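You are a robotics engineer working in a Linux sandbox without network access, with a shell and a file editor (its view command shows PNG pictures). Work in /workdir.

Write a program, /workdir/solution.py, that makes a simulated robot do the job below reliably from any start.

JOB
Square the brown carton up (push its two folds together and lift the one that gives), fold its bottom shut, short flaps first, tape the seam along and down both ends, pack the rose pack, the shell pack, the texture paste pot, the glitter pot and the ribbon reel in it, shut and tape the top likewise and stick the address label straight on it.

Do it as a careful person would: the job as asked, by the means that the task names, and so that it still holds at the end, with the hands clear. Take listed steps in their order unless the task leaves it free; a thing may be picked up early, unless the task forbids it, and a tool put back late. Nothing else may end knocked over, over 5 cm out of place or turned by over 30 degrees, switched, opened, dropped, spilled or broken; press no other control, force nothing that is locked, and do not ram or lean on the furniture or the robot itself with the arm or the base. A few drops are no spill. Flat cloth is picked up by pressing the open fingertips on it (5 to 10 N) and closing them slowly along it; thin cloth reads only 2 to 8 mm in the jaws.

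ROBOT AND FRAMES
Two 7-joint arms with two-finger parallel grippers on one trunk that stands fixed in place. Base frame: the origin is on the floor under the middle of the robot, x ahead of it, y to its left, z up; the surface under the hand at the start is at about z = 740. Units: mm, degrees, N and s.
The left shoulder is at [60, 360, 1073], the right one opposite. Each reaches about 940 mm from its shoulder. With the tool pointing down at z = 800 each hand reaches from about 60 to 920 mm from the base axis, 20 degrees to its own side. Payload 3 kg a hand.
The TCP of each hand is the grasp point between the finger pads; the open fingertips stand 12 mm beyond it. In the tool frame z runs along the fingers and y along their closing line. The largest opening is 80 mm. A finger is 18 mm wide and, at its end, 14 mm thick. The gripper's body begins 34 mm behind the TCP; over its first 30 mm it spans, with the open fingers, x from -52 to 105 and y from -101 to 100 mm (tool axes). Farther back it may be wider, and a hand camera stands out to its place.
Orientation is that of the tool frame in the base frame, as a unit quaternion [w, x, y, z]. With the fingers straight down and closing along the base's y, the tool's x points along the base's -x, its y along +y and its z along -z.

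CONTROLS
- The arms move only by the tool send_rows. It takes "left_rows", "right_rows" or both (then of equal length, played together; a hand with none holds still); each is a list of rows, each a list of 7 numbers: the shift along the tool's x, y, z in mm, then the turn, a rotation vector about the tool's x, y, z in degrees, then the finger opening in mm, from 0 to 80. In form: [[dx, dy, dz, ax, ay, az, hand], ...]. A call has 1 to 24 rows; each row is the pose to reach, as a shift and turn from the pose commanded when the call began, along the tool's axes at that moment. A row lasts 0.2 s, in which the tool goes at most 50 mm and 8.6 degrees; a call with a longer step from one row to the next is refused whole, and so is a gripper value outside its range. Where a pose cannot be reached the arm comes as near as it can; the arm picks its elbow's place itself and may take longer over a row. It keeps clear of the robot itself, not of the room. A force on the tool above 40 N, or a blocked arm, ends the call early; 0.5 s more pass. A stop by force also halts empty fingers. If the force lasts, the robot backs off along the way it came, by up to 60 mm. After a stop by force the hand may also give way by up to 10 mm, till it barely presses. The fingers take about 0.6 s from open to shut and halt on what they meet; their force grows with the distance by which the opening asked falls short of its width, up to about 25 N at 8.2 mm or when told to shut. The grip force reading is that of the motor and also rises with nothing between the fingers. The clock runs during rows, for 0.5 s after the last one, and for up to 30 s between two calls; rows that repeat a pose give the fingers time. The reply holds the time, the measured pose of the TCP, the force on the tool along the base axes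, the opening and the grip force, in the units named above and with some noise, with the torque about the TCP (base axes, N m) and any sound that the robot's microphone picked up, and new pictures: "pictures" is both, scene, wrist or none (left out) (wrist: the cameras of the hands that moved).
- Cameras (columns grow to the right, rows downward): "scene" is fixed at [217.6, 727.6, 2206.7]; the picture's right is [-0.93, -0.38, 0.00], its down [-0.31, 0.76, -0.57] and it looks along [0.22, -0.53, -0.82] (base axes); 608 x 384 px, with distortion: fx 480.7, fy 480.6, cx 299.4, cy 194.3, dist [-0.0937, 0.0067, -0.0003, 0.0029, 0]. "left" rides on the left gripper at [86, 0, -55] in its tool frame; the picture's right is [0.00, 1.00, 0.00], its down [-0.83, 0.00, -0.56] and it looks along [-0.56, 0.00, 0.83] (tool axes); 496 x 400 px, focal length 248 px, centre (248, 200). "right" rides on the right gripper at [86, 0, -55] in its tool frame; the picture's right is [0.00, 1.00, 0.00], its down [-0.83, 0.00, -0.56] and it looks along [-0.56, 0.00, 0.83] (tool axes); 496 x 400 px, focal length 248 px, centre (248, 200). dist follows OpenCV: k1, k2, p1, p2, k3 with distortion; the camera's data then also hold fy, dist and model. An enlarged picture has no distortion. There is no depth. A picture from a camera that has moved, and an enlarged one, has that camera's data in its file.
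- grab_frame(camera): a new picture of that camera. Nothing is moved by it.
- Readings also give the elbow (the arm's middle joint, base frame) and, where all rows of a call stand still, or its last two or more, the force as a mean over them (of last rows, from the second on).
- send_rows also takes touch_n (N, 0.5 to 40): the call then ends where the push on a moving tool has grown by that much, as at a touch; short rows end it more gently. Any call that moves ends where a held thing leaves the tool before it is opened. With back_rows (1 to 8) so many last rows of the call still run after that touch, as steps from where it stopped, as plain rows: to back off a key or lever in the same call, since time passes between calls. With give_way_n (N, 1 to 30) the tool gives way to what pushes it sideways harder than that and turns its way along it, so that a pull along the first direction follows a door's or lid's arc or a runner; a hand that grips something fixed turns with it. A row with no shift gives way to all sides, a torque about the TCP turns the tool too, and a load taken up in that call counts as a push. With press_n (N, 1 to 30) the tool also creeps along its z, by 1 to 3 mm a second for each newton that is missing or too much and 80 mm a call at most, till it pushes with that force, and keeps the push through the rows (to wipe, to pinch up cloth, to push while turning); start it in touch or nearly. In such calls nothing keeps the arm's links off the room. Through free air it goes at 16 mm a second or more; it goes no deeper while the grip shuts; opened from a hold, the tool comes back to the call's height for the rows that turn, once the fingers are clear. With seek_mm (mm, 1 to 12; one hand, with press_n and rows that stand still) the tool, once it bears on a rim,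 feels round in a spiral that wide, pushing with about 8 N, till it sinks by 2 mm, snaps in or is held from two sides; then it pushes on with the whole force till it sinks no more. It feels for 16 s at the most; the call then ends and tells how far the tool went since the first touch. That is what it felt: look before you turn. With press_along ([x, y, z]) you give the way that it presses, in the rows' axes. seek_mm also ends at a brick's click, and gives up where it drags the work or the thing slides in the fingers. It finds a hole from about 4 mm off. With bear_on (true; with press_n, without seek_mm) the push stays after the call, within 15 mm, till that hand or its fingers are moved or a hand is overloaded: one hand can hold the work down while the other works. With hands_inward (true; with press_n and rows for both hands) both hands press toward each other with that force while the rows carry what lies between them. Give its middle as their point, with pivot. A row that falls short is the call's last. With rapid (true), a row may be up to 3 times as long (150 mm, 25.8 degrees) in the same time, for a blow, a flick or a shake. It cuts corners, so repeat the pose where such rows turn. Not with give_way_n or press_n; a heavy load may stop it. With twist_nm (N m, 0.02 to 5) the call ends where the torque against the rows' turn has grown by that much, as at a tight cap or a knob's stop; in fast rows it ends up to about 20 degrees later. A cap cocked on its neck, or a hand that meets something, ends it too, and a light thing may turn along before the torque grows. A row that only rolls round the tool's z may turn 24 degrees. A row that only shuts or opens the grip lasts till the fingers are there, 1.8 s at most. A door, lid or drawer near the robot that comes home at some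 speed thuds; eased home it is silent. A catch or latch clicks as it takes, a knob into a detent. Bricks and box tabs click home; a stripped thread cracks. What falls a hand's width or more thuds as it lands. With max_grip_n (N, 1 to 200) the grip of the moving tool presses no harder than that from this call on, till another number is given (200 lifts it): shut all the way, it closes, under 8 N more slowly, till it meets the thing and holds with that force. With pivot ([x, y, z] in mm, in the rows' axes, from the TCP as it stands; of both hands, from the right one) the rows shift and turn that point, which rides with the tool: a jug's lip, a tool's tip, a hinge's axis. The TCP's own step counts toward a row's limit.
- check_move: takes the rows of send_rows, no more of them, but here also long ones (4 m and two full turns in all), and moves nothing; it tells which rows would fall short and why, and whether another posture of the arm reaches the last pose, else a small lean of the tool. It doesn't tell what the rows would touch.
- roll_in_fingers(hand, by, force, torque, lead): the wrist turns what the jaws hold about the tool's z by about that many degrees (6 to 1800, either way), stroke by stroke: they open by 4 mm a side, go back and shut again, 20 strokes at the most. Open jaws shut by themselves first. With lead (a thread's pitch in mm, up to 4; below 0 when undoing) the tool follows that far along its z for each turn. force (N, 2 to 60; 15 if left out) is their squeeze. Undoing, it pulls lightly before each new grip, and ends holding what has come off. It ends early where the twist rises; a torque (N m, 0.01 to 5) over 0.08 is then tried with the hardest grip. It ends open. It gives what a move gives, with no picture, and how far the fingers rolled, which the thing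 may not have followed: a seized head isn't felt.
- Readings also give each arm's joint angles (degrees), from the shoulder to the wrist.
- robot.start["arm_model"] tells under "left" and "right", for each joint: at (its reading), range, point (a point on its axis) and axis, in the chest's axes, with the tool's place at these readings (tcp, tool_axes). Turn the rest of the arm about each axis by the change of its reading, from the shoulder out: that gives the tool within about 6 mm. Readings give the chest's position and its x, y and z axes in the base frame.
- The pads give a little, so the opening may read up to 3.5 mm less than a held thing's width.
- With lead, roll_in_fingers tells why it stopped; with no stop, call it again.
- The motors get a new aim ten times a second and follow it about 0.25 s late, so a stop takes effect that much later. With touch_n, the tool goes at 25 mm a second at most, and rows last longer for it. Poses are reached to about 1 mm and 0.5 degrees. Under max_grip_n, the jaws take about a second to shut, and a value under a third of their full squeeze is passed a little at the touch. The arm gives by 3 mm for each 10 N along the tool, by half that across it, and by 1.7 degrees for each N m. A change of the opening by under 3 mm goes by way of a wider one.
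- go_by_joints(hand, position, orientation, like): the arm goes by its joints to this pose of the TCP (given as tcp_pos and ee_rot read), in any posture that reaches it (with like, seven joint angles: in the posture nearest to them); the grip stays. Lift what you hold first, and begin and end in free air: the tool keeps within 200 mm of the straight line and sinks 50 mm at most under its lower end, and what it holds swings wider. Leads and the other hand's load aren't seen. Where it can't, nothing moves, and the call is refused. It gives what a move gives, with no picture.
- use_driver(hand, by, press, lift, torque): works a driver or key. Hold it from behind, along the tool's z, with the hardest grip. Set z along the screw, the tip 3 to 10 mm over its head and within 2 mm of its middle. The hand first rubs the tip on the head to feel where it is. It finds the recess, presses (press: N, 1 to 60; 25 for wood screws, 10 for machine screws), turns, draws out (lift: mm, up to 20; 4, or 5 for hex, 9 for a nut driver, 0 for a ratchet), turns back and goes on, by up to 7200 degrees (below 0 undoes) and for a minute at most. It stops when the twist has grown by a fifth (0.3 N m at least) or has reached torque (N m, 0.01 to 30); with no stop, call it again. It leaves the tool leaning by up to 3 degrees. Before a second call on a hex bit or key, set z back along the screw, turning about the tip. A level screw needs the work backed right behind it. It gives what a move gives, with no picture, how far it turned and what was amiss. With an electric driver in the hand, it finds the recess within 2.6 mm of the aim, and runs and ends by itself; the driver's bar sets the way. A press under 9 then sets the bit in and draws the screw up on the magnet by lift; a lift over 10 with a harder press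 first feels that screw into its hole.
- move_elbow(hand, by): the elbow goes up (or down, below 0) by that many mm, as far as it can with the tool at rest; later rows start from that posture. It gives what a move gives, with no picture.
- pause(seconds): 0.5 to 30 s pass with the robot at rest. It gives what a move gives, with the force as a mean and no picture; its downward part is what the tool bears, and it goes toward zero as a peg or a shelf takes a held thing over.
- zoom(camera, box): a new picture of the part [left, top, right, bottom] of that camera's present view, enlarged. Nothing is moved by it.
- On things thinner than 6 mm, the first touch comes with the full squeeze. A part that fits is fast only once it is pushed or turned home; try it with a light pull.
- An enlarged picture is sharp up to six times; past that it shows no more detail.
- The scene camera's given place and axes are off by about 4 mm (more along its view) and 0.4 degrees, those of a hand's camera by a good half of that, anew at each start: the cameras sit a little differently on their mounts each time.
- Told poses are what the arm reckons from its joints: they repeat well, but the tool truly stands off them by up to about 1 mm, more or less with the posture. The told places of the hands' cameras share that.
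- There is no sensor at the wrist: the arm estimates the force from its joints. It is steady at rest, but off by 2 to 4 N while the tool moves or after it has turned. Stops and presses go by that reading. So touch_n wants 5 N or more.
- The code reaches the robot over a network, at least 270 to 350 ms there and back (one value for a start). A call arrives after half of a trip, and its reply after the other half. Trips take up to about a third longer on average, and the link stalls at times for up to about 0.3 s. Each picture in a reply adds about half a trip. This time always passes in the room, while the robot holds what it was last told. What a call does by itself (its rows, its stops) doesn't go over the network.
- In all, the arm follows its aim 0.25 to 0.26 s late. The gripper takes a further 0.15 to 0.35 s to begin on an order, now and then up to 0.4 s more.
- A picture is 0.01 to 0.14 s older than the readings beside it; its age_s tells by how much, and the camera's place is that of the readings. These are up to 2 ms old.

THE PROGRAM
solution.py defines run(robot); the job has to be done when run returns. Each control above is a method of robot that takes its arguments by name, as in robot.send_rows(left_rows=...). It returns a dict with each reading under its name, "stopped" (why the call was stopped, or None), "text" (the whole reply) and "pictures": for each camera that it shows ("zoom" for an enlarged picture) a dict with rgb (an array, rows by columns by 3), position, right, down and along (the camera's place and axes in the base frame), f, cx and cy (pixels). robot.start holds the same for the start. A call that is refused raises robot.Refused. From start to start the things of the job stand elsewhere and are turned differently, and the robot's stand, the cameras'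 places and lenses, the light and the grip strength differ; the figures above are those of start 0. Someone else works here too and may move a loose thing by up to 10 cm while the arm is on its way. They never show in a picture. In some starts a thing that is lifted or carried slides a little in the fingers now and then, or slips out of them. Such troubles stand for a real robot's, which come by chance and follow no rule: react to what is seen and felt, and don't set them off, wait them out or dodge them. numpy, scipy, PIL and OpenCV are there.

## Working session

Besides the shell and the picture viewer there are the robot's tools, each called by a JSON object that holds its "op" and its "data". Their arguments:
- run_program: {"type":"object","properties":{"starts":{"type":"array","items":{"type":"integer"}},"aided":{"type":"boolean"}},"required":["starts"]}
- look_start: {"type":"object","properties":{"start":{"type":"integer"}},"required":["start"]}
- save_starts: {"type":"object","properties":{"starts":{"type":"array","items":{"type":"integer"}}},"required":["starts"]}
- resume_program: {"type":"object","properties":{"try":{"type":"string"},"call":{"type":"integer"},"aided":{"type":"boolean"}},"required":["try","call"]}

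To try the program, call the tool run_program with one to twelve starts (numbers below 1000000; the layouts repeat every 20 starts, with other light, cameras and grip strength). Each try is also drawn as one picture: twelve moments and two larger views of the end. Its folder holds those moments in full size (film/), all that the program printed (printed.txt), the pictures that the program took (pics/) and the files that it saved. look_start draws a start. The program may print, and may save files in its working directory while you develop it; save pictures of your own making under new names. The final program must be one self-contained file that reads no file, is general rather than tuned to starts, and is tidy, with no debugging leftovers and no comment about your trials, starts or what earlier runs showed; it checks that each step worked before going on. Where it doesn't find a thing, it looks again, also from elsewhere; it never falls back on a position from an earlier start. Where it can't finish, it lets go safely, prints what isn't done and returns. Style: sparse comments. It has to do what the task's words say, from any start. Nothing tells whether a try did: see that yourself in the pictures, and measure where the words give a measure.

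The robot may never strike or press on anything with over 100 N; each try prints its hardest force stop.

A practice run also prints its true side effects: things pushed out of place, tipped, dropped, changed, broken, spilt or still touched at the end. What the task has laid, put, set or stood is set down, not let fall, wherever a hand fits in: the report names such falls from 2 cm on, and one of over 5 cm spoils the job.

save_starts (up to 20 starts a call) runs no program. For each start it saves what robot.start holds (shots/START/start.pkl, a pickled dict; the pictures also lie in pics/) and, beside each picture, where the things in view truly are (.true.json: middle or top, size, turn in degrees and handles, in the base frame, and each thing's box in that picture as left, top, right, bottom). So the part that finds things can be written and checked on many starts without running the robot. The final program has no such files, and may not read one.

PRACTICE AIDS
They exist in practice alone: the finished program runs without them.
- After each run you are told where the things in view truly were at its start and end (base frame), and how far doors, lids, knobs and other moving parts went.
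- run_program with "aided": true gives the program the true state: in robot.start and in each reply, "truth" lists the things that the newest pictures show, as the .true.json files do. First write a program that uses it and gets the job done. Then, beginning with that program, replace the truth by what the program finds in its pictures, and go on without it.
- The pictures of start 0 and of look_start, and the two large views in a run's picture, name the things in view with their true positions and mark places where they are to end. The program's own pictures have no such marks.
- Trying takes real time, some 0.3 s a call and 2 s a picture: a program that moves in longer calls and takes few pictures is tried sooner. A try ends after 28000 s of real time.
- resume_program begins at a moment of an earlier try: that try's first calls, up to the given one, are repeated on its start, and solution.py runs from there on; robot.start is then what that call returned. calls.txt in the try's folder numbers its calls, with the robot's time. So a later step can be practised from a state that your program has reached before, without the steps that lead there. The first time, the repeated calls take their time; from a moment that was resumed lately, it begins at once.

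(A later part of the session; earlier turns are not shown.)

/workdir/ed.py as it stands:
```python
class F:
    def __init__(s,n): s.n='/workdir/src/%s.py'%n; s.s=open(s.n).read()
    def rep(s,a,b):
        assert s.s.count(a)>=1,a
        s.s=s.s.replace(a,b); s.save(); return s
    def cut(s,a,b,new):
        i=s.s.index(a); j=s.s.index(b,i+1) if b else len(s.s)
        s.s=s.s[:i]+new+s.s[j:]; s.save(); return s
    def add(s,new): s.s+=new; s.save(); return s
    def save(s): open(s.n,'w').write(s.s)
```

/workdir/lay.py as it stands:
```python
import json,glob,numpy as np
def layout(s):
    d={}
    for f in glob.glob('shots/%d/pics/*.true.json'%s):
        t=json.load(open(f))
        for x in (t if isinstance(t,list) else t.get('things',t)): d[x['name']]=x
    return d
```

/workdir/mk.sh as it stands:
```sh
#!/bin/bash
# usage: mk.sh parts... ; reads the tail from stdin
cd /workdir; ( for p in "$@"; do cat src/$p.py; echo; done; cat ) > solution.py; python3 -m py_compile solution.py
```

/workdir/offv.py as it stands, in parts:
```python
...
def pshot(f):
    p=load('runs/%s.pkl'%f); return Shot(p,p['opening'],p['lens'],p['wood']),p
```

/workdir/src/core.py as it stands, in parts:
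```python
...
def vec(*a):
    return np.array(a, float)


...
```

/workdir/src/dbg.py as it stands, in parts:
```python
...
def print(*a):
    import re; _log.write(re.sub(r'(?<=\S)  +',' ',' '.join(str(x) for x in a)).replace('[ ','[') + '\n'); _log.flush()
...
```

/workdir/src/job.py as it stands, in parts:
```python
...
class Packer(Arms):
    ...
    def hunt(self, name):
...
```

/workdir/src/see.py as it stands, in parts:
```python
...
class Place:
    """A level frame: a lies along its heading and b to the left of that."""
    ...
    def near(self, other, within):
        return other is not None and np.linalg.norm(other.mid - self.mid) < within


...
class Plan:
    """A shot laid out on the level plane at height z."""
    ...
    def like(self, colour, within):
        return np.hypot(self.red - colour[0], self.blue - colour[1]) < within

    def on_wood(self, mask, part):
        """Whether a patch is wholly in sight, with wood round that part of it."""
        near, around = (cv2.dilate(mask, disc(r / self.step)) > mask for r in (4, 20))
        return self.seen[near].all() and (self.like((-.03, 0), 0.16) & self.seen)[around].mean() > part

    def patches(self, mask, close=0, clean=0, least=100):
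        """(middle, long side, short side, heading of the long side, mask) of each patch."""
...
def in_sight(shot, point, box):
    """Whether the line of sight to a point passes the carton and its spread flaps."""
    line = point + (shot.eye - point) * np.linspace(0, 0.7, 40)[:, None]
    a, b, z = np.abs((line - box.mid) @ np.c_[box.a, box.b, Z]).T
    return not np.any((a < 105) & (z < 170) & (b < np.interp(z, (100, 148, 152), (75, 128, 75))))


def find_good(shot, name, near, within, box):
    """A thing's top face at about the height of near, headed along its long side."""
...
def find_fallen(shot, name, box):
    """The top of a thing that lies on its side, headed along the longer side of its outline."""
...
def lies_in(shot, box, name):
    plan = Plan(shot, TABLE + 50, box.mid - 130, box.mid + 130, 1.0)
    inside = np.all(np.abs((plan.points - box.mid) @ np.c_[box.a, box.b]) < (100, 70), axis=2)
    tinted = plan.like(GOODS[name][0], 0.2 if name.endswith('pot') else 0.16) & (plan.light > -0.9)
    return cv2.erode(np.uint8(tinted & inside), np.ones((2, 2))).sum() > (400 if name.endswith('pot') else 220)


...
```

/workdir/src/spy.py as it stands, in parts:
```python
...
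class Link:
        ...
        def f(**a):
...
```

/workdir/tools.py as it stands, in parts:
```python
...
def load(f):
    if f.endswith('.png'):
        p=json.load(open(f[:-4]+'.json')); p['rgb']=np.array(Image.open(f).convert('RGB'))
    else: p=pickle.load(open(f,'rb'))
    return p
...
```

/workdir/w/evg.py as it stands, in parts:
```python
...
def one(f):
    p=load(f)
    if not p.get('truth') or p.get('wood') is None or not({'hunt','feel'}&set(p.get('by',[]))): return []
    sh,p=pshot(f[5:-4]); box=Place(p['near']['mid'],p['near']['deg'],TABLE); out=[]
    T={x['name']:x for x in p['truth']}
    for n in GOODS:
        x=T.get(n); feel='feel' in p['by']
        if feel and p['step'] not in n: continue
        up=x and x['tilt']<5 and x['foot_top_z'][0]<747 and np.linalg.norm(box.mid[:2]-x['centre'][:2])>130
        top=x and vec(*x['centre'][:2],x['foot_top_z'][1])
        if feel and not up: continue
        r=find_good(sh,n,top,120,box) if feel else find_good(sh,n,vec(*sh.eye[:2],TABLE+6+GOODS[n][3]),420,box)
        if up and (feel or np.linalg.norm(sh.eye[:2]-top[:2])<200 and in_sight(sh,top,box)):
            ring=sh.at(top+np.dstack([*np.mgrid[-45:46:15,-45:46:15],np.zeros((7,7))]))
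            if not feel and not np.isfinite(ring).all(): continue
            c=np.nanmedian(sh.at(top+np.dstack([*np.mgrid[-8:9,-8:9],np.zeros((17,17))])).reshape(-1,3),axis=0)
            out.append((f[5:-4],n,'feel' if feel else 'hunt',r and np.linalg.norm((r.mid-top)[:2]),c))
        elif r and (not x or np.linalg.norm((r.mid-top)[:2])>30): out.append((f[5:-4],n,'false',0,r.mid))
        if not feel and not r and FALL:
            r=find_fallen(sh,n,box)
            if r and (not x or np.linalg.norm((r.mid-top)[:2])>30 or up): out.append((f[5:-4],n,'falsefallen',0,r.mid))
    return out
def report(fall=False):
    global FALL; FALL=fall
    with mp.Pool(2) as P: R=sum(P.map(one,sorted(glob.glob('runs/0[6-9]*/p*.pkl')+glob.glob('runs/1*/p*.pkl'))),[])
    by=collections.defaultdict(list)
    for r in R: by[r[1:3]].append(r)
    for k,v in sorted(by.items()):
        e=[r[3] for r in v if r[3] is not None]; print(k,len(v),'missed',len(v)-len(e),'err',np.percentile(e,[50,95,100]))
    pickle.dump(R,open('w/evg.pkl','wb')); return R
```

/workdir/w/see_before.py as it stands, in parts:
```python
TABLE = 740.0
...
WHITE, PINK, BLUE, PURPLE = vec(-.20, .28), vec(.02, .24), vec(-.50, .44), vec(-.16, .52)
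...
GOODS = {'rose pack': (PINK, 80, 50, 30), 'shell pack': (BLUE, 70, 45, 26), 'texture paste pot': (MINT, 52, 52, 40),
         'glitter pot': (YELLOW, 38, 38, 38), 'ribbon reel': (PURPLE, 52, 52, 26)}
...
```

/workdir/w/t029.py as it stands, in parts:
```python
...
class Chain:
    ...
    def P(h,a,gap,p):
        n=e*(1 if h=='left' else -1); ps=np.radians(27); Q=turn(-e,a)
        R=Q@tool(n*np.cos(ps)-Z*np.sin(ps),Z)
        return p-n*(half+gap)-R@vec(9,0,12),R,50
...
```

```bash
cd /workdir && sed -n 381,745p src/job.py
```

```text
            self.gun = find_gun(self.shot('right')) or self.search('tape gun', find_gun, -540)
            if np.linalg.norm(self.pos('right') - handle(-73, 150)[0]) > 20:
                continue
            self.move('right', *handle(-73, 55, 56))
            if self.move('right', *handle(-73, 0), touch_n=12):
                continue
            self.move('right', *handle(-68, 0, 24.5), speed=20, hold=3)
            self.move('right', *handle(-55, 0), speed=15, hold=1)
            self.move('right', grip=0, hold=2, max_grip_n=FIRM)
            if 18 < self.width('right') < 26:
                self.gun_home = self.taken_at['right'] = self.gun_home or handle(-61, 0)[:2]
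                self.path({'right': [handle(-55, z) for z in (3, 9, 18, 30, 48, 300)]}, speed=120)
                return
            self.move('right', grip=56, hold=2)
        raise Stuck('the tape gun could not be taken up')

    def tape(self, level):
        for again in range(3):
            if again:
                self.ready('left', [self.press(level, *w) for w in ((-72, 0, 120, 40), (-72, 0, 0, 40), (0, 58, 0, 90))])
                self.path({'left': [self.press(level, -72, 0, z, 40) for z in (20, 0)]}, speed=80)
                self.bear('left', 18)
            self.use_gun(level)
            self.see_box(level + ON_BOTTOM, size=(201, 145, 2))
            if all(self.see_tape(level, end) for end in (-1, 1)):
                return
            self.park('right')
        raise Stuck('the tape does not stick')

    def see_tape(self, level, end):
        R = touch(Z, end * self.box.a, -10)[1]
        self.ready('right', [(self.box.at(end * 250, 0, 300 + 0.6 * level) - R @ LENS, R)])
        return is_taped(self.shot('right'), self.box.place(z=level + ON_BOTTOM), end)

    def use_gun(self, level):
        rolled = False
        for _ in range(4):
            with suppress(Slipped):
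                self.take_gun()
                if not rolled:
                    away = self.roll_tape(level)
                    rolled = True
                    self.move('left', *self.press(level, 0, 100, 130, 90))
                    self.park('left')
                    self.path({'right': away})
                return self.put_back('right')
        raise Stuck('the tape gun keeps slipping')

    def roll_tape(self, level):
        """Rolls the tape up the far end, along the seam and down the near end, cuts it, and tells the way back."""
        box, droop, out = self.box, 0, 0

        def roller(a, z, lean, b=0):
            head, back = box.a * sin(lean) - Z * cos(lean), box.a * cos(lean) + Z * sin(lean)
            R = tool(box.b * cos(droop) + head * sin(droop), -head)
            return box.at(a, b, level + z) - 166 * head + 32.5 * back - out * box.b, R, 0

        def roll(*ways, speed=50):
            self.path({'right': [roller(*w) for w in ways]}, speed=speed, spin=20, hold=2)
            return self.heard('rip')

        self.path({'right': [GUN_HIGH, roller(125, 255 - level, 30, -100), roller(135, 110, 0, -20)]}, hold=2)
        self.aim['right'] = self.pose('right')
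        # At both ends the way lies inside the wall: the gun gives in the grip, and that sets the push.
        depth, steep = (np.interp(self.last['right_grip_force'], (20, 30), span) for span in ((19, 9), (70, 62)))
        for _ in range(4):
            seen = gun_in_hand(self.shot('right'), *self.pose('right'))
            if not seen or seen[0] > 5:
                # The side of the carton pushes a drooped head straight.
                droop = 0
                roll((60, 110, 0, -175), (60, 25, 0, -175), speed=200)
                roll((60, 25, 0, -101))
                roll((60, 25, 0, -130), (60, 110, 0, -130), (135, 110, 0), speed=120)
                continue
            droop, out = seen
            roll((135, 80, 0), (128, -2, 0), speed=120)
            if roll((115 - depth, -2, 0), (115 - 1.4 * depth, 46, 0), speed=35):
                break
            roll((135, 46, 0), (135, 110, 0), speed=120)
            depth += 5
        else:
            raise Stuck('the tape does not take hold')
        roll((112, 56, 6), (110, 78, 22), (90, 78, 30))
        if not self.move('right', *roller(90, 52, 30), touch_n=7, speed=15):
            raise Stuck('the roller does not meet the flaps')
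        self.aim['right'] = self.pose('right')
        top = self.pos('right')[2] - roller(90, 0, 30)[0][2]
        roll((90, top - 3, 30), (50, top - 4, 30))
        self.path({'left': [self.press(level, *w) for w in ((-72, 0, 25, 40), (-50, 55, 25, 65), (0, 58, 25, 90), (0, 58, 8, 90))]}, speed=100)
        self.bear('left', 18)
        roll((50, top - 5, 30), (-99, top - 8, 45), (-106, top - 3, 48), (-116, top - 2, 58), (-123, top - 16, steep))
        roll((-123, top - 18, steep), (-111, top - 18, steep), (-105, top - 58, steep), speed=25)
        roll((-114, top - 58, 42), (-145, top - 52, 42), (-145, 130, 30), speed=100)
        return [roller(125, 255 - level, 30, -100), GUN_HIGH]

    def turn_over(self):
        box, goal = self.see_box(ON_FLAPS + ON_BOTTOM, size=(201, 145, 2)), self.station
        halfway = goal.place(deg=-12)
        self.tip_over(box.place(-15, 0, ON_FLAPS), halfway.place(z=118.5), 73.5, -30, 185)
        self.box = halfway.place(-33)
        box = self.see_box(207, size=(170, 145, 3))
        self.tip_over(box.place(9, 0, 103.5), goal.place(z=ON_BOTTOM + 24), 73.5, -60, 145)
        self.box = goal
        self.see_box(ON_BOTTOM + ON_FLAPS, (ON_BOTTOM + ON_FLAPS - 4,) * 2)

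    def outside(self, h, level, deg, gap=0):
        """The shut fingers on the outside of a long flap that leans inward by deg."""
        side = SIDE[h] * self.box.b
        up, out = Z * cos(deg) - side * sin(deg), Z * sin(deg) + side * cos(deg)
        R = tool(-Z - side, side)
        point = self.box.at(z=level + LONG_HINGE) + side * HALF_WIDE + up * (55 - max(deg, 0) / 9)
        return point + out * (1.75 + gap + 9 * abs(R[:, 0] @ out)) - 12 * R[:, 2], R, 0

    def spread(self):
        """Bends both long top flaps outward, to let a hand down to the rim."""
        def inside(h, deg, z=0):
            side = SIDE[h] * self.box.b
            return touch(self.box.at(z=ON_BOTTOM + LONG_HINGE + 55 * cos(deg) + 1.75 * sin(deg) + z)
                         + side * (HALF_WIDE + 55 * sin(deg) - 1.75 * cos(deg)), side, 20)

        for h in HANDS[::-1]:
            self.grip[h] = 0
            self.ready(h, [inside(h, 20, 90), inside(h, -14), inside(h, 100)])
        self.path({h: [inside(h, -14, 40), inside(h, -14)] for h in HANDS}, speed=100)
        self.path({h: [inside(h, deg) for deg in (0, 15, 30, 45, 60, 75, 90, 100)] for h in HANDS}, speed=60, hold=1)
        self.path({h: [inside(h, deg, z) for deg, z in ((75, 2), (50, 2), (45, 130))] for h in HANDS}, speed=120)
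        self.see_spread()

    def note_things(self, shot, wanted=None):
        """Notes where the label and the goods outside the carton are, and tells which ones the shot shows."""
        found = {name: find_good(shot, name, vec(*shot.eye[:2], TABLE + 6 + GOODS[name][3]), 420, self.box)
                 for name in GOODS if name not in self.packed}
        if wanted in found:
            found[wanted] = found[wanted] or find_fallen(shot, wanted, self.box)
        found[LABEL] = find_label(shot, vec(*shot.eye[:2], TABLE + LABEL_HEIGHT), 520)
        found = {name: top for name, top in found.items() if top and in_sight(shot, top.mid, self.box)}
        self.things.update(found)
        return found

    def hunt(self, name):
        near = [top.mid for other, top in self.things.items() if other == name or name not in self.things]
        eyes = [vec(self.bench.front + x, y, 1170) for y in (100, 330, -200, -480) for x in (230, 80)]
        for eye in ([np.mean(near, axis=0) + vec(-20, 0, 300)] if near else []) + eyes:
            h = 'left' if eye[1] > -110 else 'right'
            self.park(OTHER[h])
            if name in self.note_things(self.peer(h, eye), name):
                return self.things[name]
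        return None

    def find(self, name):
        top = self.hunt(name)
        if not top:
            raise Stuck('the %s is not to be seen' % name)
        return top

    def berth(self, name, z=0):
        a, lean = BERTHS[name][:2]
        R = touch(Z, -np.sign(a) * self.box.a, lean)[1]
        a -= np.sign(a * lean) * np.interp(z, (27, 36), (0, 10))  # the hand's body has to pass a short flap's edge
        return self.box.at(a, 0, ON_BOTTOM * 2 - 46 * cos(lean) + 19 * abs(sin(lean)) + z) - 12 * R[:, 2], R

    def blocks(self, but=None):
        """The goods and the label's feeder as obstacles."""
        blocks = []
        for name, place in self.things.items():
            if name == LABEL:
                blocks += [(place, (35, 20), 10), (place.place(38), (60, 60), 1)]
            elif name != but:
                a, b = np.array(GOODS[name][1:3]) / 2
                blocks.append((place, (0, 0), a) if a == b else (place, (a - 5, b - 5), 5))
        return blocks

    def grips(self, name):
        """The ways to grip a thing: the side, lean and sway of the hand, the depth, offset and width, and a cost."""
        (_, length, width, height), (_, lean, hang, depth, offset) = GOODS[name], BERTHS[name]
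        if self.things[name].fallen:
            return [(deg, tilt, 0, 14 if hang else width / 2 + 4, 0, across, -tilt / 10) for tilt in (10, -20, -32, -45)
                    for deg, across in ((0, height), (180, height), (90, length), (270, length)) if across < 60]
        if hang:
            return [(deg, lean - tilt, sway, depth, offset, width, abs(sway) - tilt / 2)
                    for deg in (0, 180) for tilt in np.linspace(hang, lean, 4) for sway in (0, -4, 4, -8, 8)]
        return [(deg, tilt, 0, depth, 0, width, (lean - tilt) / 2) for deg in range(0, 360, 15) for tilt in (lean, -25)]

    def plan_pick(self, name, leeway):
        """The hand, the poses and the width for taking a thing so that it hangs as wanted in the carton."""
        top, options = self.things[name], []
        near_hands = ('left',) if top.mid[1] > 200 else HANDS
        blocks = self.blocks(name) + [(self.box.place(z=150), (92, 120), 10), (self.box.place(z=172), (95, 65), 10), TABLE_TOP]
        for deg, tilt, sway, depth, offset, width, cost in self.grips(name):
            side = heading(top.deg + deg)
            R = turn(side, sway) @ touch(Z, side, tilt)[1]
            p = top.mid - depth * Z - offset * side - 12 * R[:, 2]
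            room = clearance(hand_points(p, R, width + 14), blocks)
            cost -= 4 * min(room, leeway) + 0.1 * min(room, 20)
            options += [(cost, near_hands, 12, p, R, width), (cost + 3, HANDS, 8, p, R, width)]
        for _, hands, margin, p, R, width in sorted(options, key=lambda o: o[0]):
            for tip in (-15, 10):
                look = touch(Z, heading(azimuth(R[:, 0])), tip)[1]
                poses = [(top.mid + z * Z - 35 * look[:, 0], look) for z in (230, 95)]
                if clearance(hand_points(*poses[1], 80), blocks) < 5:
                    poses[1] = poses[1][0] + 65 * Z, look
                poses += [(p, R), (p + 230 * Z, R), self.berth(name, 190), self.berth(name)]
                spare, h = max((self.chain[h].follow(poses)[1], h) for h in hands)
                if spare > margin:
                    return h, poses, width
        raise Stuck('the %s is out of reach' % name)

    def feel(self, h, name, R):
        """Looks at a thing from close by, touches its top, and tells how far that is from where it was thought to be."""
        top = self.things[name]
        now = find_good(self.shot(h), name, top.mid, 120, self.box)
        if not top.near(now, 14):
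            raise Missed
        on_top = now.mid - R @ vec(-9 * np.sign(R[2, 0]), 0, 12)
        self.path({h: [(on_top + 50 * Z, R, 0), (on_top + 6 * Z,)]}, speed=100, hold=1)
        if not self.move(h, on_top - 12 * Z, touch_n=6, speed=10):
            raise Missed
        lower = min(self.pos(h)[2] - on_top[2], 0)
        self.move(h, on_top + 15 * Z, speed=100)
        return now.mid - top.mid + lower * Z

    def take(self, name, leeway):
        """Takes a thing up and tells with which hand."""
        top = self.find(name)
        if top.fallen:
            top = self.find(name)
        h, poses, width = self.plan_pick(name, leeway)
        p, R = poses[2]
        self.park(OTHER[h], p[1])
        self.grip[h] = 80
        self.ready(h, poses)
        if top.fallen:
            before, opening = p - 70 * R[:, 2], width + 22
        else:
            self.move(h, *poses[1])
            p = p + self.feel(h, name, R)
            before, opening = p + 26 * Z, width + 14
        self.move(h, before, R, opening, speed=100, hold=3)
        if not self.move(h, p, touch_n=10):
            self.move(h, grip=0, hold=2, max_grip_n=GENTLE)
            if abs(self.width(h) + 1.5 - width) < 5 or top.fallen and self.width(h) > 20:
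                self.taken_at[h] = p, R
                self.path({h: [(before,), (vec(*before[:2], p[2] + 230),)]}, speed=150)
                return h
            self.move(h, grip=opening, hold=2)
        self.move(h, before)
        raise Missed

    def stow(self, h, name):
        self.move(h, *self.berth(name, 190), speed=150)
        self.move(h, *self.berth(name, 45), speed=100)
        width = self.width(h)
        down = [self.berth(name, z) for z in (36, 27, -8, -8)]
        if self.path({h: down + [(None, None, width + 9)]}, hold=3, touch_n=13 if name.endswith('pot') else 26):
            self.move(h, hold=3)
        del self.taken_at[h]
        self.move(h, *self.berth(name, 190), max_grip_n=FIRM)
        return width > 20

    def see_spread(self):
        self.park('left')
        self.see_box(148, (170, 170), (206, 256, 8))

    def pack(self, name):
        for tries in range(7):
            try:
                stowed = self.stow(self.take(name, 7 + 2 * tries), name)
            except Missed:
                continue
            except (Slipped, Bumped, Short):
                stowed = False
                self.clear_hands()
            self.see_spread()
            if lies_in(self.view, self.box, name) or stowed and not self.hunt(name):
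                self.packed.append(name)
                del self.things[name]
                return
        raise Stuck('the %s could not be packed' % name)

    def raise_flaps(self):
        self.see_spread()
        for h in HANDS[::-1]:
            self.grip[h] = 0
            p, R, _ = self.outside(h, ON_BOTTOM, -52, 25)
            aside = p + SIDE[h] * self.box.b * 25
            self.ready(h, [(aside + 150 * Z, R), (p, R), self.outside(h, ON_BOTTOM, 48)])
            self.path({h: [(aside + 20 * Z,), (p,)]}, speed=120)
        self.path({h: [self.outside(h, ON_BOTTOM, deg) for deg in np.linspace(-52, 14, 7)] for h in HANDS}, speed=50, hold=1)
        self.path({h: [self.outside(h, ON_BOTTOM, -10, 40)] for h in HANDS}, speed=100)
        self.park('left')
        self.see_box(ON_BOTTOM + ON_FLAPS, (ON_BOTTOM + ON_FLAPS - 4,) * 2)

    def peel(self, goal):
        for _ in range(5):
            sheet = self.find(LABEL)
            self.park('right')
            self.ready('left', [nip(sheet, -70, 200, 35), nip(sheet, -70, 0, 35), nip(sheet, -12, 140, 35),
                                nip(goal, 0, 110, 50), nip(goal, -24, 11, 50)])
            self.move('left', *nip(sheet, -70, 70, 35))
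            if not sheet.near(find_label(self.shot('left'), sheet.mid, 130), 10):
                continue
            self.move('left', *nip(sheet, -70, 0, 35, 36), speed=100)
            self.move('left', *nip(sheet, -30, 0, 35), speed=40)
            self.path({'left': [nip(sheet, -28, 7, 35, 20), nip(sheet, -28, 8, 35, 5)]}, speed=20, hold=3)
            self.move('left', grip=0, hold=5, give_way_n=4)
            self.path({'left': [nip(sheet, a, z, 35) for a, z in ((-27, 14), (-24, 24), (-19, 36), (-13, 52))]}, speed=25)
            self.move('left', *nip(sheet, -12, 140, 35), speed=150)
            if not sheet.near(find_label(self.shot('left'), sheet.mid, 130), 10):
                self.taken_at['left'] = nip(sheet, -30, 10, 35)[:2]
                return
        raise Stuck('the label does not come off its feeder')

    def label(self):
        def dab(a, z, b=0, bearing=-45, tilt=35):
            return touch(goal.at(a, b, z), heading(goal.deg + bearing), tilt)

        goal = self.box.place(-3, 33, 2 * ON_BOTTOM)
        self.peel(goal)
        self.grip['right'] = 0
        self.ready('right', [dab(80, 200, -220, -45, 0), dab(75, 50, -55), dab(30, 0), dab(-30, 0, 0, -90, 0)])
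        self.path({'left': [nip(goal, 2, 110, 50), nip(goal, 2, 70, 50)]}, speed=150)
        self.move('right', *dab(75, 50, -55), speed=150)
        del self.taken_at['left']
        self.path({'left': [nip(goal, a, z, 50) for a, z in ((2, 59), (-8, 50), (-17, 35), (-22.5, 21), (-24.5, 12.5))]},
                  speed=25, hold=1)
        self.path({'right': [dab(60, 25), dab(28, 8)]}, speed=80)
        self.move('right', *dab(28, -3), speed=15, hold=2)
        self.move('left', *nip(goal, -21, 16, 50, 10), hold=3)
        self.move('left', *nip(goal, -55, 28, 50), speed=20)
        self.path({'left': [nip(goal, -70, 60, 50), nip(goal.place(0, 260), -70, 150, 50)]})
        self.park('left')
        for a, b in ((0, 14), (-30, 14), (-30, -14), (0, -14), (30, -14), (30, 14)):
            self.path({'right': [(self.aim['right'][0] + 14 * Z,), dab(a, 6, b, -90, 0)]}, speed=80, hold=1)
            self.move('right', *dab(a, -3, b, -90, 0), speed=12, hold=2)
        self.see_box(2 * ON_BOTTOM, size=(201, 145, 2))
        sheet = find_label(self.view, goal.mid, 130)
        if not goal.near(sheet, 30) or abs(wrap(sheet.deg - self.box.deg, 180)) > 5:
            raise Stuck('the label does not lie straight on the carton')

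    def clear_hands(self):
        for h in HANDS * 2:
            with suppress(Stuck, self.robot.Refused):
                self.put_back(h)
                if not self.grip[h]:
                    self.move(h, grip=min(self.width(h) + 20, 80), hold=2)
                self.park(h)

    def steps(self):
        return [('finding the carton and the tape gun', self.survey),
                ('laying the carton ready', self.slide_flat),
                ('squaring it up', self.square),
                ('standing it up', self.stand_up),
                ('folding the bottom', self.fold, ON_FLAPS),
                ('taping the bottom', self.tape, ON_FLAPS),
                ('turning it over', self.turn_over),
                ('opening the top', self.spread),
                *[('packing the ' + name, self.pack, name) for name in GOODS],
                ('raising the top flaps', self.raise_flaps),
                ('folding the top', self.fold, ON_BOTTOM),
                ('taping the top', self.tape, ON_BOTTOM),
                ('sticking the label on', self.label)]
```

```bash
cd /workdir && cat offv.py && cat > w/cand.py <<'E'
from offv import *
import glob,collections,multiprocessing as mp,warnings,os
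warnings.simplefilter('ignore'); cv2.setNumThreads(1); np.set_printoptions(precision=2,suppress=True,linewidth=170)
def cands(shot,name,near,within,box):
    colour, length, width, _ = GOODS[name]
    plan = Plan(shot, near[2], near - within, near + within, 1.0 if within > 150 else 0.5)
    pot = name.endswith('pot'); found=[]
    along=(plan.tone[...,1:]-WHITE)@(colour-WHITE)/np.sum((colour-WHITE)**2)
    for spread in (0.2, 0.25, 0.3, 0.35) if pot else (0.14, 0.11):
        tinted = plan.like(colour, spread)
        face = tinted if pot else tinted | plan.like(WHITE, 0.8 * spread) | plan.like((WHITE + colour) / 2, 0.8 * spread)
        for *_, mask in plan.patches(face & plan.seen & (plan.light > -1.2), close=3, clean=6, least=500):
            bright = plan.light > np.percentile(plan.light[mask > 0], 85) - (0.22 if pot else 0.45)
            for mid, long, short, deg, top in plan.patches((mask > 0) & bright, close=4, clean=7, least=500):
                misfit = abs(long - length) + abs(short - width)
                if misfit < 20 and plan.on_wood(top, 0.3) and in_sight(shot, mid, box):
                    radius = plan.step * np.sqrt(top.sum() / np.pi)
                    unround = np.mean(np.linalg.norm(plan.points[top > 0] - mid, axis=1) > radius) * (length == width)
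                    if within < 150 or unround < 0.06:
                        t=top>0
                        found.append((mid,[spread,misfit,unround,tinted[t].mean(),plan.like(0.25*WHITE+0.75*colour,spread*0.85)[t].mean(),plan.like(WHITE,0.14)[t].mean(),np.median(plan.light[t]),np.linalg.norm(np.median(plan.tone[t][:,1:],axis=0)-colour)]))
    return found
def one(f):
    p=load(f)
    if not p.get('truth') or p.get('wood') is None or not({'hunt','feel'}&set(p.get('by',[]))): return []
    sh,p=pshot(f[5:-4]); box=Place(p['near']['mid'],p['near']['deg'],TABLE); out=[]
    T={x['name']:x for x in p['truth']}
    for n in GOODS:
        x=T.get(n); feel='feel' in p['by']
        if feel and p['step'] not in n: continue
        top=x and vec(*x['centre'][:2],x['foot_top_z'][1])
        if feel and not x: continue
        for mid,v in (cands(sh,n,top,120,box) if feel else cands(sh,n,vec(*sh.eye[:2],TABLE+6+GOODS[n][3]),420,box)):
            what=min([(np.linalg.norm(np.array(y['centre'][:2])-mid[:2]),k) for k,y in T.items()])
            out.append((f[5:-4],n,feel,what[1] if what[0]<30 else None,mid,v))
    return out
with mp.Pool(2) as P: R=sum(P.map(one,sorted(glob.glob('runs/0[6-9]*/p*.pkl')),chunksize=8),[])
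pickle.dump(R,open('w/cand.pkl','wb')); print(len(R))
E
time python3 - < w/cand.py
```

```text
from tools import *
from lay import layout
import time
for f in ('core','kin','see'): exec(open('src/%s.py'%f).read())
np.set_printoptions(precision=1,suppress=True,linewidth=200)
def offs(s):
    st=pickle.load(open('shots/%d/start.pkl'%s,'rb'))
    return [lens_offset([st['pictures'][h],load('sv/%s_%d.pkl'%(k,s))]) for h,k in zip(HANDS,('a0','a1'))]
def shots(s,w=1):
    o=offs(s); return [Shot(load('sv/%s_%d.pkl'%(k,s)),80,w*(o[i] if o[i] is not None else 0*X)) for k,i in (('a0',0),('a1',1),('b0',0))]
def u8(a,lo,hi): return np.uint8(np.clip((np.nan_to_num(a)-lo)/(hi-lo),0,1)*255)
def sheet(ims,c,name='w/a.png'):
    ims=list(ims); ims+=[ims[0]*0]*(-len(ims)%c)
    Image.fromarray(np.vstack([np.hstack(ims[i:i+c]) for i in range(0,len(ims),c)])).save(name)
def pshot(f):
    p=load('runs/%s.pkl'%f); return Shot(p,p['opening'],p['lens'],p['wood']),pmultiprocessing.pool.RemoteTraceback: 
"""
Traceback (most recent call last):
  File "<stdin>", line 34, in one
KeyError: 'centre'
"""

The above exception was the direct cause of the following exception:

Traceback (most recent call last):
  File "<stdin>", line 37, in <module>
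KeyError: 'centre'

real	0m56.836s
user	1m46.005s
sys	0m5.882s
```

```bash
cd /workdir && sed -i "s/for k,y in T.items()\])/for k,y in T.items() if 'centre' in y]+[(1e9,'')])/" w/cand.py && time python3 - < w/cand.py && python3 - <<'E'
import pickle,collections,numpy as np
np.set_printoptions(precision=2,suppress=True,linewidth=170)
R=pickle.load(open('w/cand.pkl','rb'))
print('spread misfit unround tinted tinted2 white light off')
by=collections.defaultdict(list)
for r in R: by[r[1],r[3]].append(r)
for k,v in sorted(by.items(),key=str):
    if k[0]==k[1]:
        # best per picture
        best={}
        for r in v:
            if r[0] not in best or r[5][3]>best[r[0]][3]: best[r[0]]=r[5]
        A=np.array(list(best.values())); print(k,len(A)); print(np.percentile(A,[0,2,50,98,100],axis=0))
    else:
        print(k,len(v))
        for r in v[:6]: print('    ',r[0],r[2],r[4].round(),np.array(r[5]))
        if len(v)>6: print(np.percentile([r[5] for r in v],[0,50,100],axis=0))
E
```

```text
2460
spread misfit unround tinted tinted2 white light off
('glitter pot', 'glitter pot') 182
[[ 0.2   0.    0.    0.85  0.11  0.   -0.09  0.01]
 [ 0.2   0.41  0.01  0.98  0.16  0.    0.02  0.02]
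 [ 0.25  3.    0.01  1.    1.    0.    0.31  0.07]
 [ 0.35  8.61  0.05  1.    1.    0.    0.46  0.26]
 [ 0.35 10.    0.06  1.    1.    0.    0.48  0.32]]
('glitter pot', None) 7
     074_start213/p31 True [504.  89. 784.] [ 0.3   6.    0.11  0.6   1.    0.   -0.39  0.29]
     079_start216/p32 True [436. 219. 784.] [ 0.35 16.12  0.19  0.53  1.    0.   -0.15  0.35]
     079_start216/p34 True [642. 135. 784.] [ 0.3  15.61  0.18  0.36  1.    0.   -0.33  0.31]
     079_start218/p35 True [665.  13. 784.] [ 0.3  19.    0.18  0.78  1.    0.   -0.66  0.28]
     080_start224/p31 True [602. 120. 784.] [ 0.3  18.8   0.26  0.24  1.    0.   -0.12  0.32]
     083_start238/p32 True [665.  40. 784.] [ 0.35 19.    0.19  0.86  1.    0.   -0.33  0.33]
[[ 0.3   2.08  0.06  0.24  1.    0.   -0.66  0.28]
 [ 0.3  16.12  0.18  0.6   1.    0.   -0.33  0.32]
 [ 0.35 19.    0.26  0.86  1.    0.    0.04  0.35]]
('ribbon reel', 'ribbon reel') 342
[[0.11 0.   0.   0.09 0.06 0.77 0.26 0.15]
 [0.14 0.   0.   0.12 0.08 0.81 0.38 0.16]
 [0.14 1.   0.01 0.15 0.15 0.87 0.52 0.22]
 [0.14 5.49 0.04 0.18 0.6  0.9  0.66 0.26]
 [0.14 9.   0.06 0.28 0.69 0.93 0.71 0.27]]
('rose pack', 'address label') 7
     082_start221/p23 True [703.  78. 776.] [ 0.14 13.17  0.    0.    0.01  0.94  0.72  0.3 ]
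     082_start223/p22 True [765.  34. 776.] [ 0.14 13.    0.    0.    0.01  1.    0.62  0.28]
     082_start223/p22 True [765.  34. 776.] [ 0.11 12.5   0.    0.    0.    1.    0.62  0.28]
     083_start223/p24 True [764.  34. 776.] [ 0.14 12.    0.    0.    0.01  1.    0.62  0.28]
     083_start223/p24 True [764.  34. 776.] [ 0.11 12.    0.    0.    0.    1.    0.62  0.28]
     085_start223/p03 True [771.  35. 776.] [0.14 6.28 0.   0.   0.01 1.   0.62 0.28]
[[ 0.11  6.28  0.    0.    0.    0.94  0.62  0.28]
 [ 0.14 12.5   0.    0.    0.01  1.    0.62  0.28]
 [ 0.14 13.17  0.    0.    0.01  1.    0.72  0.3 ]]
('rose pack', 'rose pack') 71
[[0.14 0.   0.   0.02 0.05 0.01 0.27 0.06]
 [0.14 0.   0.   0.04 0.11 0.7  0.38 0.2 ]
 [0.14 1.19 0.   0.26 0.27 0.78 0.56 0.24]
 [0.14 3.64 0.   0.28 0.31 0.98 0.67 0.3 ]
 [0.14 5.82 0.   1.   0.99 0.99 0.68 0.31]]
('rose pack', 'shell pack') 70
     062_start106/p22 False [696.  86. 776.] [ 0.14 13.65  0.    0.    0.    0.74  0.6   0.25]
     062_start106/p25 False [696.  87. 776.] [ 0.14 13.53  0.    0.    0.    0.74  0.52  0.25]
     062_start110/p23 False [474. -11. 776.] [ 0.14 18.    0.    0.    0.    0.75  0.57  0.26]
     062_start110/p28 False [474. -12. 776.] [ 0.14 17.    0.    0.    0.    0.76  0.67  0.26]
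     066_start200/p21 False [553.  10. 776.] [ 0.14 16.09  0.    0.    0.    0.77  0.52  0.22]
     066_start200/p24 False [554.   9. 776.] [ 0.14 14.29  0.    0.    0.    0.74  0.6   0.23]
[[ 0.11 11.45  0.    0.    0.    0.67  0.39  0.22]
 [ 0.14 13.94  0.    0.    0.    0.73  0.54  0.26]
 [ 0.14 19.    0.    0.    0.    0.82  0.71  0.32]]
('rose pack', None) 33
     062_start106/p22 False [ 872. -354.  776.] [ 0.14 18.72  0.    0.01  0.09  0.88  0.09  0.19]
     062_start106/p31 False [ 457. -182.  776.] [ 0.14 14.61  0.    0.63  0.83  0.59  0.36  0.13]
     074_start228/p37 False [398. 412. 776.] [ 0.14 11.7   0.    0.65  0.83  0.59  0.09  0.13]
     079_start218/p41 False [547. 417. 776.] [0.14 6.   0.   0.66 0.86 0.6  0.1  0.13]
     081_start220/p41 False [497. 412. 776.] [ 0.14 10.22  0.    0.74  0.83  0.52  0.15  0.13]
     081_start230/p37 False [448. 415. 776.] [ 0.14 10.21  0.    0.59  0.85  0.54  0.13  0.13]
[[ 0.11  1.    0.    0.    0.    0.42 -1.08  0.13]
 [ 0.14 15.01  0.    0.02  0.05  0.97 -0.84  0.23]
 [ 0.14 19.88  0.    0.8   0.88  1.    0.64  0.24]]
('shell pack', 'ribbon reel') 12
     079_start218/p40 False [563. 148. 772.] [ 0.14 18.31  0.    0.    0.    0.94  0.46  0.33]
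     079_start218/p40 False [563. 148. 772.] [ 0.11 18.45  0.    0.    0.    0.94  0.46  0.32]
     079_start218/p41 False [558. 153. 772.] [ 0.14 15.    0.    0.    0.    0.86  0.44  0.31]
     079_start218/p41 False [558. 152. 772.] [ 0.11 16.    0.    0.    0.    0.86  0.45  0.31]
     081_start220/p39 False [640. -24. 772.] [ 0.14 17.22  0.    0.    0.    0.88  0.47  0.31]
     081_start220/p39 False [641. -25. 772.] [ 0.11 17.22  0.    0.    0.    0.87  0.48  0.31]
[[ 0.11 15.    0.    0.    0.    0.86  0.39  0.26]
 [ 0.12 17.22  0.    0.    0.    0.87  0.45  0.31]
 [ 0.14 18.74  0.    0.    0.    0.94  0.5   0.33]]
('shell pack', 'rose pack') 83
     062_start106/p22 False [687. -32. 772.] [ 0.14 18.61  0.    0.    0.    1.    0.66  0.31]
     062_start106/p22 False [687. -32. 772.] [ 0.11 19.35  0.    0.    0.    1.    0.67  0.31]
     062_start110/p23 False [473. 107. 772.] [ 0.14 18.    0.    0.    0.    1.    0.63  0.29]
     062_start110/p23 False [473. 107. 772.] [ 0.11 18.    0.    0.    0.    1.    0.63  0.29]
     066_start200/p21 False [576. 127. 772.] [ 0.14 19.32  0.    0.    0.    1.    0.59  0.34]
     066_start200/p21 False [576. 127. 772.] [ 0.11 19.91  0.    0.    0.    1.    0.59  0.34]
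[[ 0.11 12.07  0.    0.    0.    0.96  0.43  0.24]
 [ 0.14 18.41  0.    0.    0.    1.    0.61  0.3 ]
 [ 0.14 19.91  0.    0.    0.    1.    0.71  0.36]]
('shell pack', 'shell pack') 113
[[0.14 0.13 0.   0.11 0.04 0.67 0.36 0.24]
 [0.14 0.35 0.   0.14 0.05 0.69 0.39 0.24]
 [0.14 1.73 0.   0.23 0.17 0.73 0.52 0.3 ]
 [0.14 4.37 0.   0.26 0.27 0.79 0.65 0.35]
 [0.14 4.59 0.   0.26 0.28 0.87 0.7  0.36]]
('shell pack', None) 32
     074_start228/p39 False [ 248. -177.  772.] [ 0.14 12.52  0.    0.    0.    0.99 -0.89  0.35]
     074_start228/p39 False [ 248. -177.  772.] [ 0.11 12.34  0.    0.    0.    0.99 -0.89  0.35]
     079_start211/p48 False [ 886. -274.  772.] [ 0.14 13.13  0.    0.    0.    0.92  0.1   0.41]
     079_start218/p59 False [ 893. -380.  772.] [ 0.14 15.72  0.    0.    0.    0.93  0.03  0.4 ]
     080_start222/p42 False [ 852. -100.  772.] [ 0.11 18.56  0.    0.    0.    1.    0.61  0.37]
     080_start237/p40 False [ 863. -250.  772.] [ 0.14 17.    0.    0.    0.    0.91  0.41  0.38]
[[ 0.11  7.57  0.    0.    0.    0.91 -1.13  0.32]
 [ 0.14 15.9   0.    0.    0.    1.   -0.87  0.34]
 [ 0.14 19.48  0.    0.    0.    1.    0.64  0.41]]
('texture paste pot', 'texture paste pot') 136
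[[ 0.2   1.41  0.    1.    0.11  0.    0.15  0.  ]
 [ 0.2   1.88  0.    1.    0.12  0.    0.18  0.  ]
 [ 0.2   5.    0.01  1.    0.98  0.    0.39  0.04]
 [ 0.25  7.05  0.04  1.    1.    0.    0.55  0.12]
 [ 0.3  17.46  0.14  1.    1.    0.    0.57  0.13]]
real	4m21.139s
user	8m13.863s
sys	0m22.164s
```

```bash
cd /workdir && python3 - <<'E'
import pickle,collections,numpy as np
np.set_printoptions(precision=2,suppress=True,linewidth=170)
R=pickle.load(open('w/cand.pkl','rb'))
for n in ('glitter pot','texture paste pot'):
    by=collections.defaultdict(set)
    for r in R:
        if r[1]==n==r[3]: by[r[0]].add(r[5][0])
    print(n,collections.Counter(tuple(sorted(v)) for v in by.values()))
for r in R:
    if r[1]!=r[3] and r[5][3]>0.01 and r[5][6]>(-0.2 if r[1].endswith('pot') else 0.18): print(r[:4],r[4].round(),np.array(r[5]))
E
```

```text
glitter pot Counter({(0.2, 0.25, 0.3, 0.35): 108, (0.2, 0.25, 0.3): 35, (0.25, 0.3, 0.35): 16, (0.3, 0.35): 15, (0.35,): 5, (0.25, 0.3): 1, (0.2, 0.3): 1, (0.2, 0.25): 1})
texture paste pot Counter({(0.2, 0.25, 0.3, 0.35): 134, (0.2,): 1, (0.2, 0.25): 1})
('062_start106/p31', 'rose pack', False, None) [ 457. -182.  776.] [ 0.14 14.61  0.    0.63  0.83  0.59  0.36  0.13]
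('079_start216/p32', 'glitter pot', True, None) [436. 219. 784.] [ 0.35 16.12  0.19  0.53  1.    0.   -0.15  0.35]
('080_start224/p31', 'glitter pot', True, None) [602. 120. 784.] [ 0.3  18.8   0.26  0.24  1.    0.   -0.12  0.32]
('083_start238/p34', 'glitter pot', False, None) [820. 126. 784.] [0.35 2.08 0.06 0.68 1.   0.   0.04 0.34]
('083_start238/p38', 'rose pack', False, None) [544. 413. 776.] [ 0.14 10.6   0.    0.48  0.88  0.64  0.19  0.14]
```

```bash
cd /workdir && python3 - <<'E'
from ed import F
F('see').rep("""                if misfit < 20 and tinted[top > 0].mean() > 0.05 and plan.on_wood(top, 0.3) and in_sight(shot, mid, box):
""","""                share, light = tinted[top > 0].mean(), np.median(plan.light[top > 0])
                likely = share > 0.75 if pot else share > 0.01 and light > 0.2
                if misfit < 20 and likely and plan.on_wood(top, 0.3) and in_sight(shot, mid, box):
""")
F('job').rep("""            if lies_in(self.view, self.box, name) or stowed and not self.hunt(name):
""","""            inside = lies_in(self.view, self.box, name)
            if stowed and inside or (stowed or inside) and not self.hunt(name):
""")
E
(cat w/evg.py; echo "R=report(True)
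for r in R:
    if r[2].startswith('false') or r[3] is None: print(r)") | python3 -
```

```text
('glitter pot', 'falsefallen') 1 missed 0 err [0. 0. 0.]
('glitter pot', 'feel') 27 missed 0 err [1.03 2.04 2.75]
('glitter pot', 'hunt') 136 missed 0 err [1.5  2.97 3.57]
('ribbon reel', 'feel') 28 missed 0 err [0.88 1.71 2.75]
('ribbon reel', 'hunt') 267 missed 0 err [1.3  2.99 5.32]
('rose pack', 'false') 1 missed 0 err [0. 0. 0.]
('rose pack', 'feel') 28 missed 0 err [0.76 1.61 2.25]
('rose pack', 'hunt') 41 missed 0 err [1.28 2.65 3.36]
('shell pack', 'feel') 31 missed 0 err [0.99 1.89 3.22]
('shell pack', 'hunt') 82 missed 0 err [1.54 2.94 3.18]
('texture paste pot', 'feel') 28 missed 0 err [1.28 3.08 5.93]
('texture paste pot', 'hunt') 100 missed 0 err [1.42 2.85 3.13]
('062_start106/p31', 'rose pack', 'false', 0, array([ 456.9 , -182.14,  776.  ]))
('068_start204/p44', 'glitter pot', 'falsefallen', 0, array([698.94, 744.71, 781.  ]))
```

```bash
cd /workdir && python3 - <<'E'
from ed import F
F('job').rep("if top and in_sight(shot, top.mid, self.box)}","if top and top.mid[1] < 520 and in_sight(shot, top.mid, self.box)}")
E
python3 - <<'E'
from offv import *
import glob,warnings
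warnings.simplefilter('ignore')
ys=[]
for f in sorted(glob.glob('runs/0[6-9]*/p*.pkl')):
    p=load(f)
    if not p.get('truth') or p.get('wood') is None or 'hunt' not in p.get('by',[]): continue
    T={x['name']:x for x in p['truth']}
    for n in GOODS:
        x=T.get(n)
        if x: ys.append(x['centre'][:2])
        if x and x['tilt']>30 and x['foot_top_z'][0]<747:
            sh,p=pshot(f[5:-4]); box=Place(p['near']['mid'],p['near']['deg'],TABLE)
            if np.linalg.norm(box.mid[:2]-x['centre'][:2])<110: continue
            r=find_good(sh,n,vec(*sh.eye[:2],TABLE+6+GOODS[n][3]),420,box); q=find_fallen(sh,n,box)
            print(f,n,round(x['tilt']),np.round(x['centre']),'eye',sh.eye.round(),'good',r and r.mid,'fallen',q and q.mid)
print(np.min(ys,axis=0),np.max(ys,axis=0))
E
```

```text
runs/068_start204/p33.pkl glitter pot 88 [750. 154. 758.] eye [ 636.  227. 1079.] good None fallen [742.4 152.9 781. ]
runs/068_start204/p34.pkl glitter pot 88 [750. 154. 758.] eye [ 624.  102. 1166.] good None fallen [740.8 149.4 781. ]
runs/068_start204/p36.pkl glitter pot 88 [750. 154. 758.] eye [ 494.  -77. 1079.] good None fallen None
runs/068_start204/p38.pkl glitter pot 88 [750. 154. 758.] eye [ 419. -182. 1084.] good None fallen None
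runs/068_start204/p39.pkl glitter pot 88 [750. 154. 758.] eye [ 624.  101. 1166.] good None fallen [740.3 149.7 781. ]
runs/068_start204/p40.pkl glitter pot 88 [750. 154. 758.] eye [ 528.  102. 1165.] good None fallen None
runs/068_start204/p41.pkl glitter pot 88 [750. 154. 758.] eye [ 625.  332. 1165.] good None fallen [747.9 158.8 781. ]
runs/068_start204/p42.pkl glitter pot 88 [750. 154. 758.] eye [ 528.  331. 1165.] good None fallen None
runs/068_start204/p44.pkl glitter pot 88 [750. 154. 758.] eye [ 615.  670. 1080.] good None fallen [698.9 744.7 781. ]
runs/069_start205/p02.pkl texture paste pot 88 [421. -11. 766.] eye [ 438.  -83. 1086.] good None fallen [418.1  -9.2 795. ]
runs/069_start205/p03.pkl texture paste pot 88 [381. -74. 766.] eye [ 415.  245. 1075.] good None fallen None
runs/069_start205/p03.pkl glitter pot 180 [465.  30. 759.] eye [ 415.  245. 1075.] good [465.5  35.1 784. ] fallen [467.4  28.7 781. ]
runs/069_start205/p04.pkl texture paste pot 88 [381. -74. 766.] eye [ 518.  109. 1078.] good None fallen None
runs/069_start205/p04.pkl glitter pot 180 [465.  30. 759.] eye [ 518.  109. 1078.] good [466.6  32.3 784. ] fallen [464.6  29.3 781. ]
runs/069_start205/p04.pkl ribbon reel 90 [655. 335. 766.] eye [ 518.  109. 1078.] good None fallen [661.4 337.3 795. ]
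runs/069_start205/p05.pkl rose pack 180 [667. 218. 755.] eye [ 511.  230. 1075.] good [664.2 219.  776. ] fallen None
runs/069_start205/p05.pkl texture paste pot 88 [381. -74. 766.] eye [ 511.  230. 1075.] good None fallen None
runs/069_start205/p05.pkl glitter pot 180 [465.  30. 759.] eye [ 511.  230. 1075.] good [467.6  34.4 784. ] fallen [466.  27. 781.]
runs/069_start205/p05.pkl ribbon reel 90 [655. 335. 766.] eye [ 511.  230. 1075.] good None fallen None
runs/072_start204/p01.pkl glitter pot 88 [750. 154. 758.] eye [ 636.  228. 1078.] good None fallen [740.  152.4 781. ]
runs/072_start204/p02.pkl glitter pot 88 [750. 154. 758.] eye [ 671.  154. 1077.] good None fallen None
runs/072_start204/p03.pkl glitter pot 88 [750. 154. 758.] eye [ 624.  102. 1164.] good None fallen [740.6 149.8 781. ]
runs/072_start204/p04.pkl glitter pot 88 [750. 154. 758.] eye [ 670.  154. 1076.] good None fallen None
runs/072_start204/p05.pkl glitter pot 88 [750. 154. 758.] eye [ 625.  102. 1166.] good None fallen [740.7 149.7 781. ]
runs/072_start204/p06.pkl glitter pot 88 [750. 154. 758.] eye [ 671.  153. 1076.] good None fallen None
runs/072_start204/p07.pkl glitter pot 88 [750. 154. 758.] eye [ 624.  101. 1165.] good None fallen [741.  149.4 781. ]
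runs/072_start204/p08.pkl glitter pot 88 [750. 154. 758.] eye [ 670.  154. 1076.] good None fallen None
runs/072_start204/p09.pkl glitter pot 88 [750. 154. 758.] eye [ 625.  102. 1165.] good None fallen [740.8 149.8 781. ]
runs/072_start204/p10.pkl glitter pot 88 [750. 154. 758.] eye [ 670.  152. 1077.] good None fallen None
runs/072_start204/p11.pkl glitter pot 88 [750. 154. 758.] eye [ 625.  102. 1166.] good None fallen [740.9 149.  781. ]
runs/072_start204/p12.pkl glitter pot 88 [750. 154. 758.] eye [ 672.  152. 1076.] good None fallen None
runs/072_start204/p13.pkl glitter pot 88 [750. 154. 758.] eye [ 624.  102. 1166.] good None fallen [740.5 148.8 781. ]
runs/072_start204/p14.pkl glitter pot 88 [750. 154. 758.] eye [ 669.  151. 1077.] good None fallen None
runs/072_start204/p15.pkl glitter pot 88 [750. 154. 758.] eye [ 624.  102. 1165.] good None fallen [740.9 149.6 781. ]
runs/072_start204/p16.pkl glitter pot 88 [750. 154. 758.] eye [ 672.  153. 1077.] good None fallen None
runs/072_start204/p17.pkl glitter pot 88 [750. 154. 758.] eye [ 625.  102. 1165.] good None fallen [740.6 148.9 781. ]
runs/072_start204/p18.pkl glitter pot 88 [750. 154. 758.] eye [ 669.  150. 1077.] good None fallen None
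runs/072_start204/p19.pkl glitter pot 88 [750. 154. 758.] eye [ 624.  102. 1165.] good None fallen [741.3 149.1 781. ]
runs/072_start204/p20.pkl glitter pot 88 [750. 154. 758.] eye [ 671.  152. 1076.] good None fallen None
runs/072_start204/p21.pkl glitter pot 88 [750. 154. 758.] eye [ 625.  103. 1166.] good None fallen [740.8 149.2 781. ]
runs/072_start204/p22.pkl glitter pot 88 [750. 154. 758.] eye [ 670.  152. 1076.] good None fallen None
runs/072_start204/p23.pkl glitter pot 88 [750. 154. 758.] eye [ 625.  102. 1166.] good None fallen [740.6 148.9 781. ]
runs/073_start204/p01.pkl glitter pot 88 [750. 154. 758.] eye [ 636.  228. 1078.] good None fallen [740.2 153.2 781. ]
runs/073_start204/p02.pkl glitter pot 88 [750. 154. 758.] eye [ 669.  155. 1077.] good None fallen None
runs/073_start204/p03.pkl glitter pot 88 [750. 154. 758.] eye [ 623.  102. 1165.] good None fallen [740.7 150.  781. ]
[ 358. -330.] [750. 425.]
```

```bash
cd /workdir && ./mk.sh core kin see job dbg spy < w/full.py && cat w/full.py && cat sum.sh && ls runs | tail -3
```

```text
def run(robot):
    A=Spy(robot)
    if steps(A): A.clear_hands()
#!/bin/bash
# usage: sum.sh n  (last n runs)
cd /workdir; for d in $(ls runs | tail -$1); do echo "## $d $(grep '^==' runs/$d/log.txt | tail -1)"; grep -B1 "note:" runs/$d/log.txt | grep -v '^--' | sed 's/##.*//' | cut -c1-150; grep "FAILED\|in hand" runs/$d/log.txt | sed 's/np.float64//g; s/\(\.[0-9]\)[0-9]*/\1/g' | cut -c1-200; done
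083_start238
084_start223
085_start223
```

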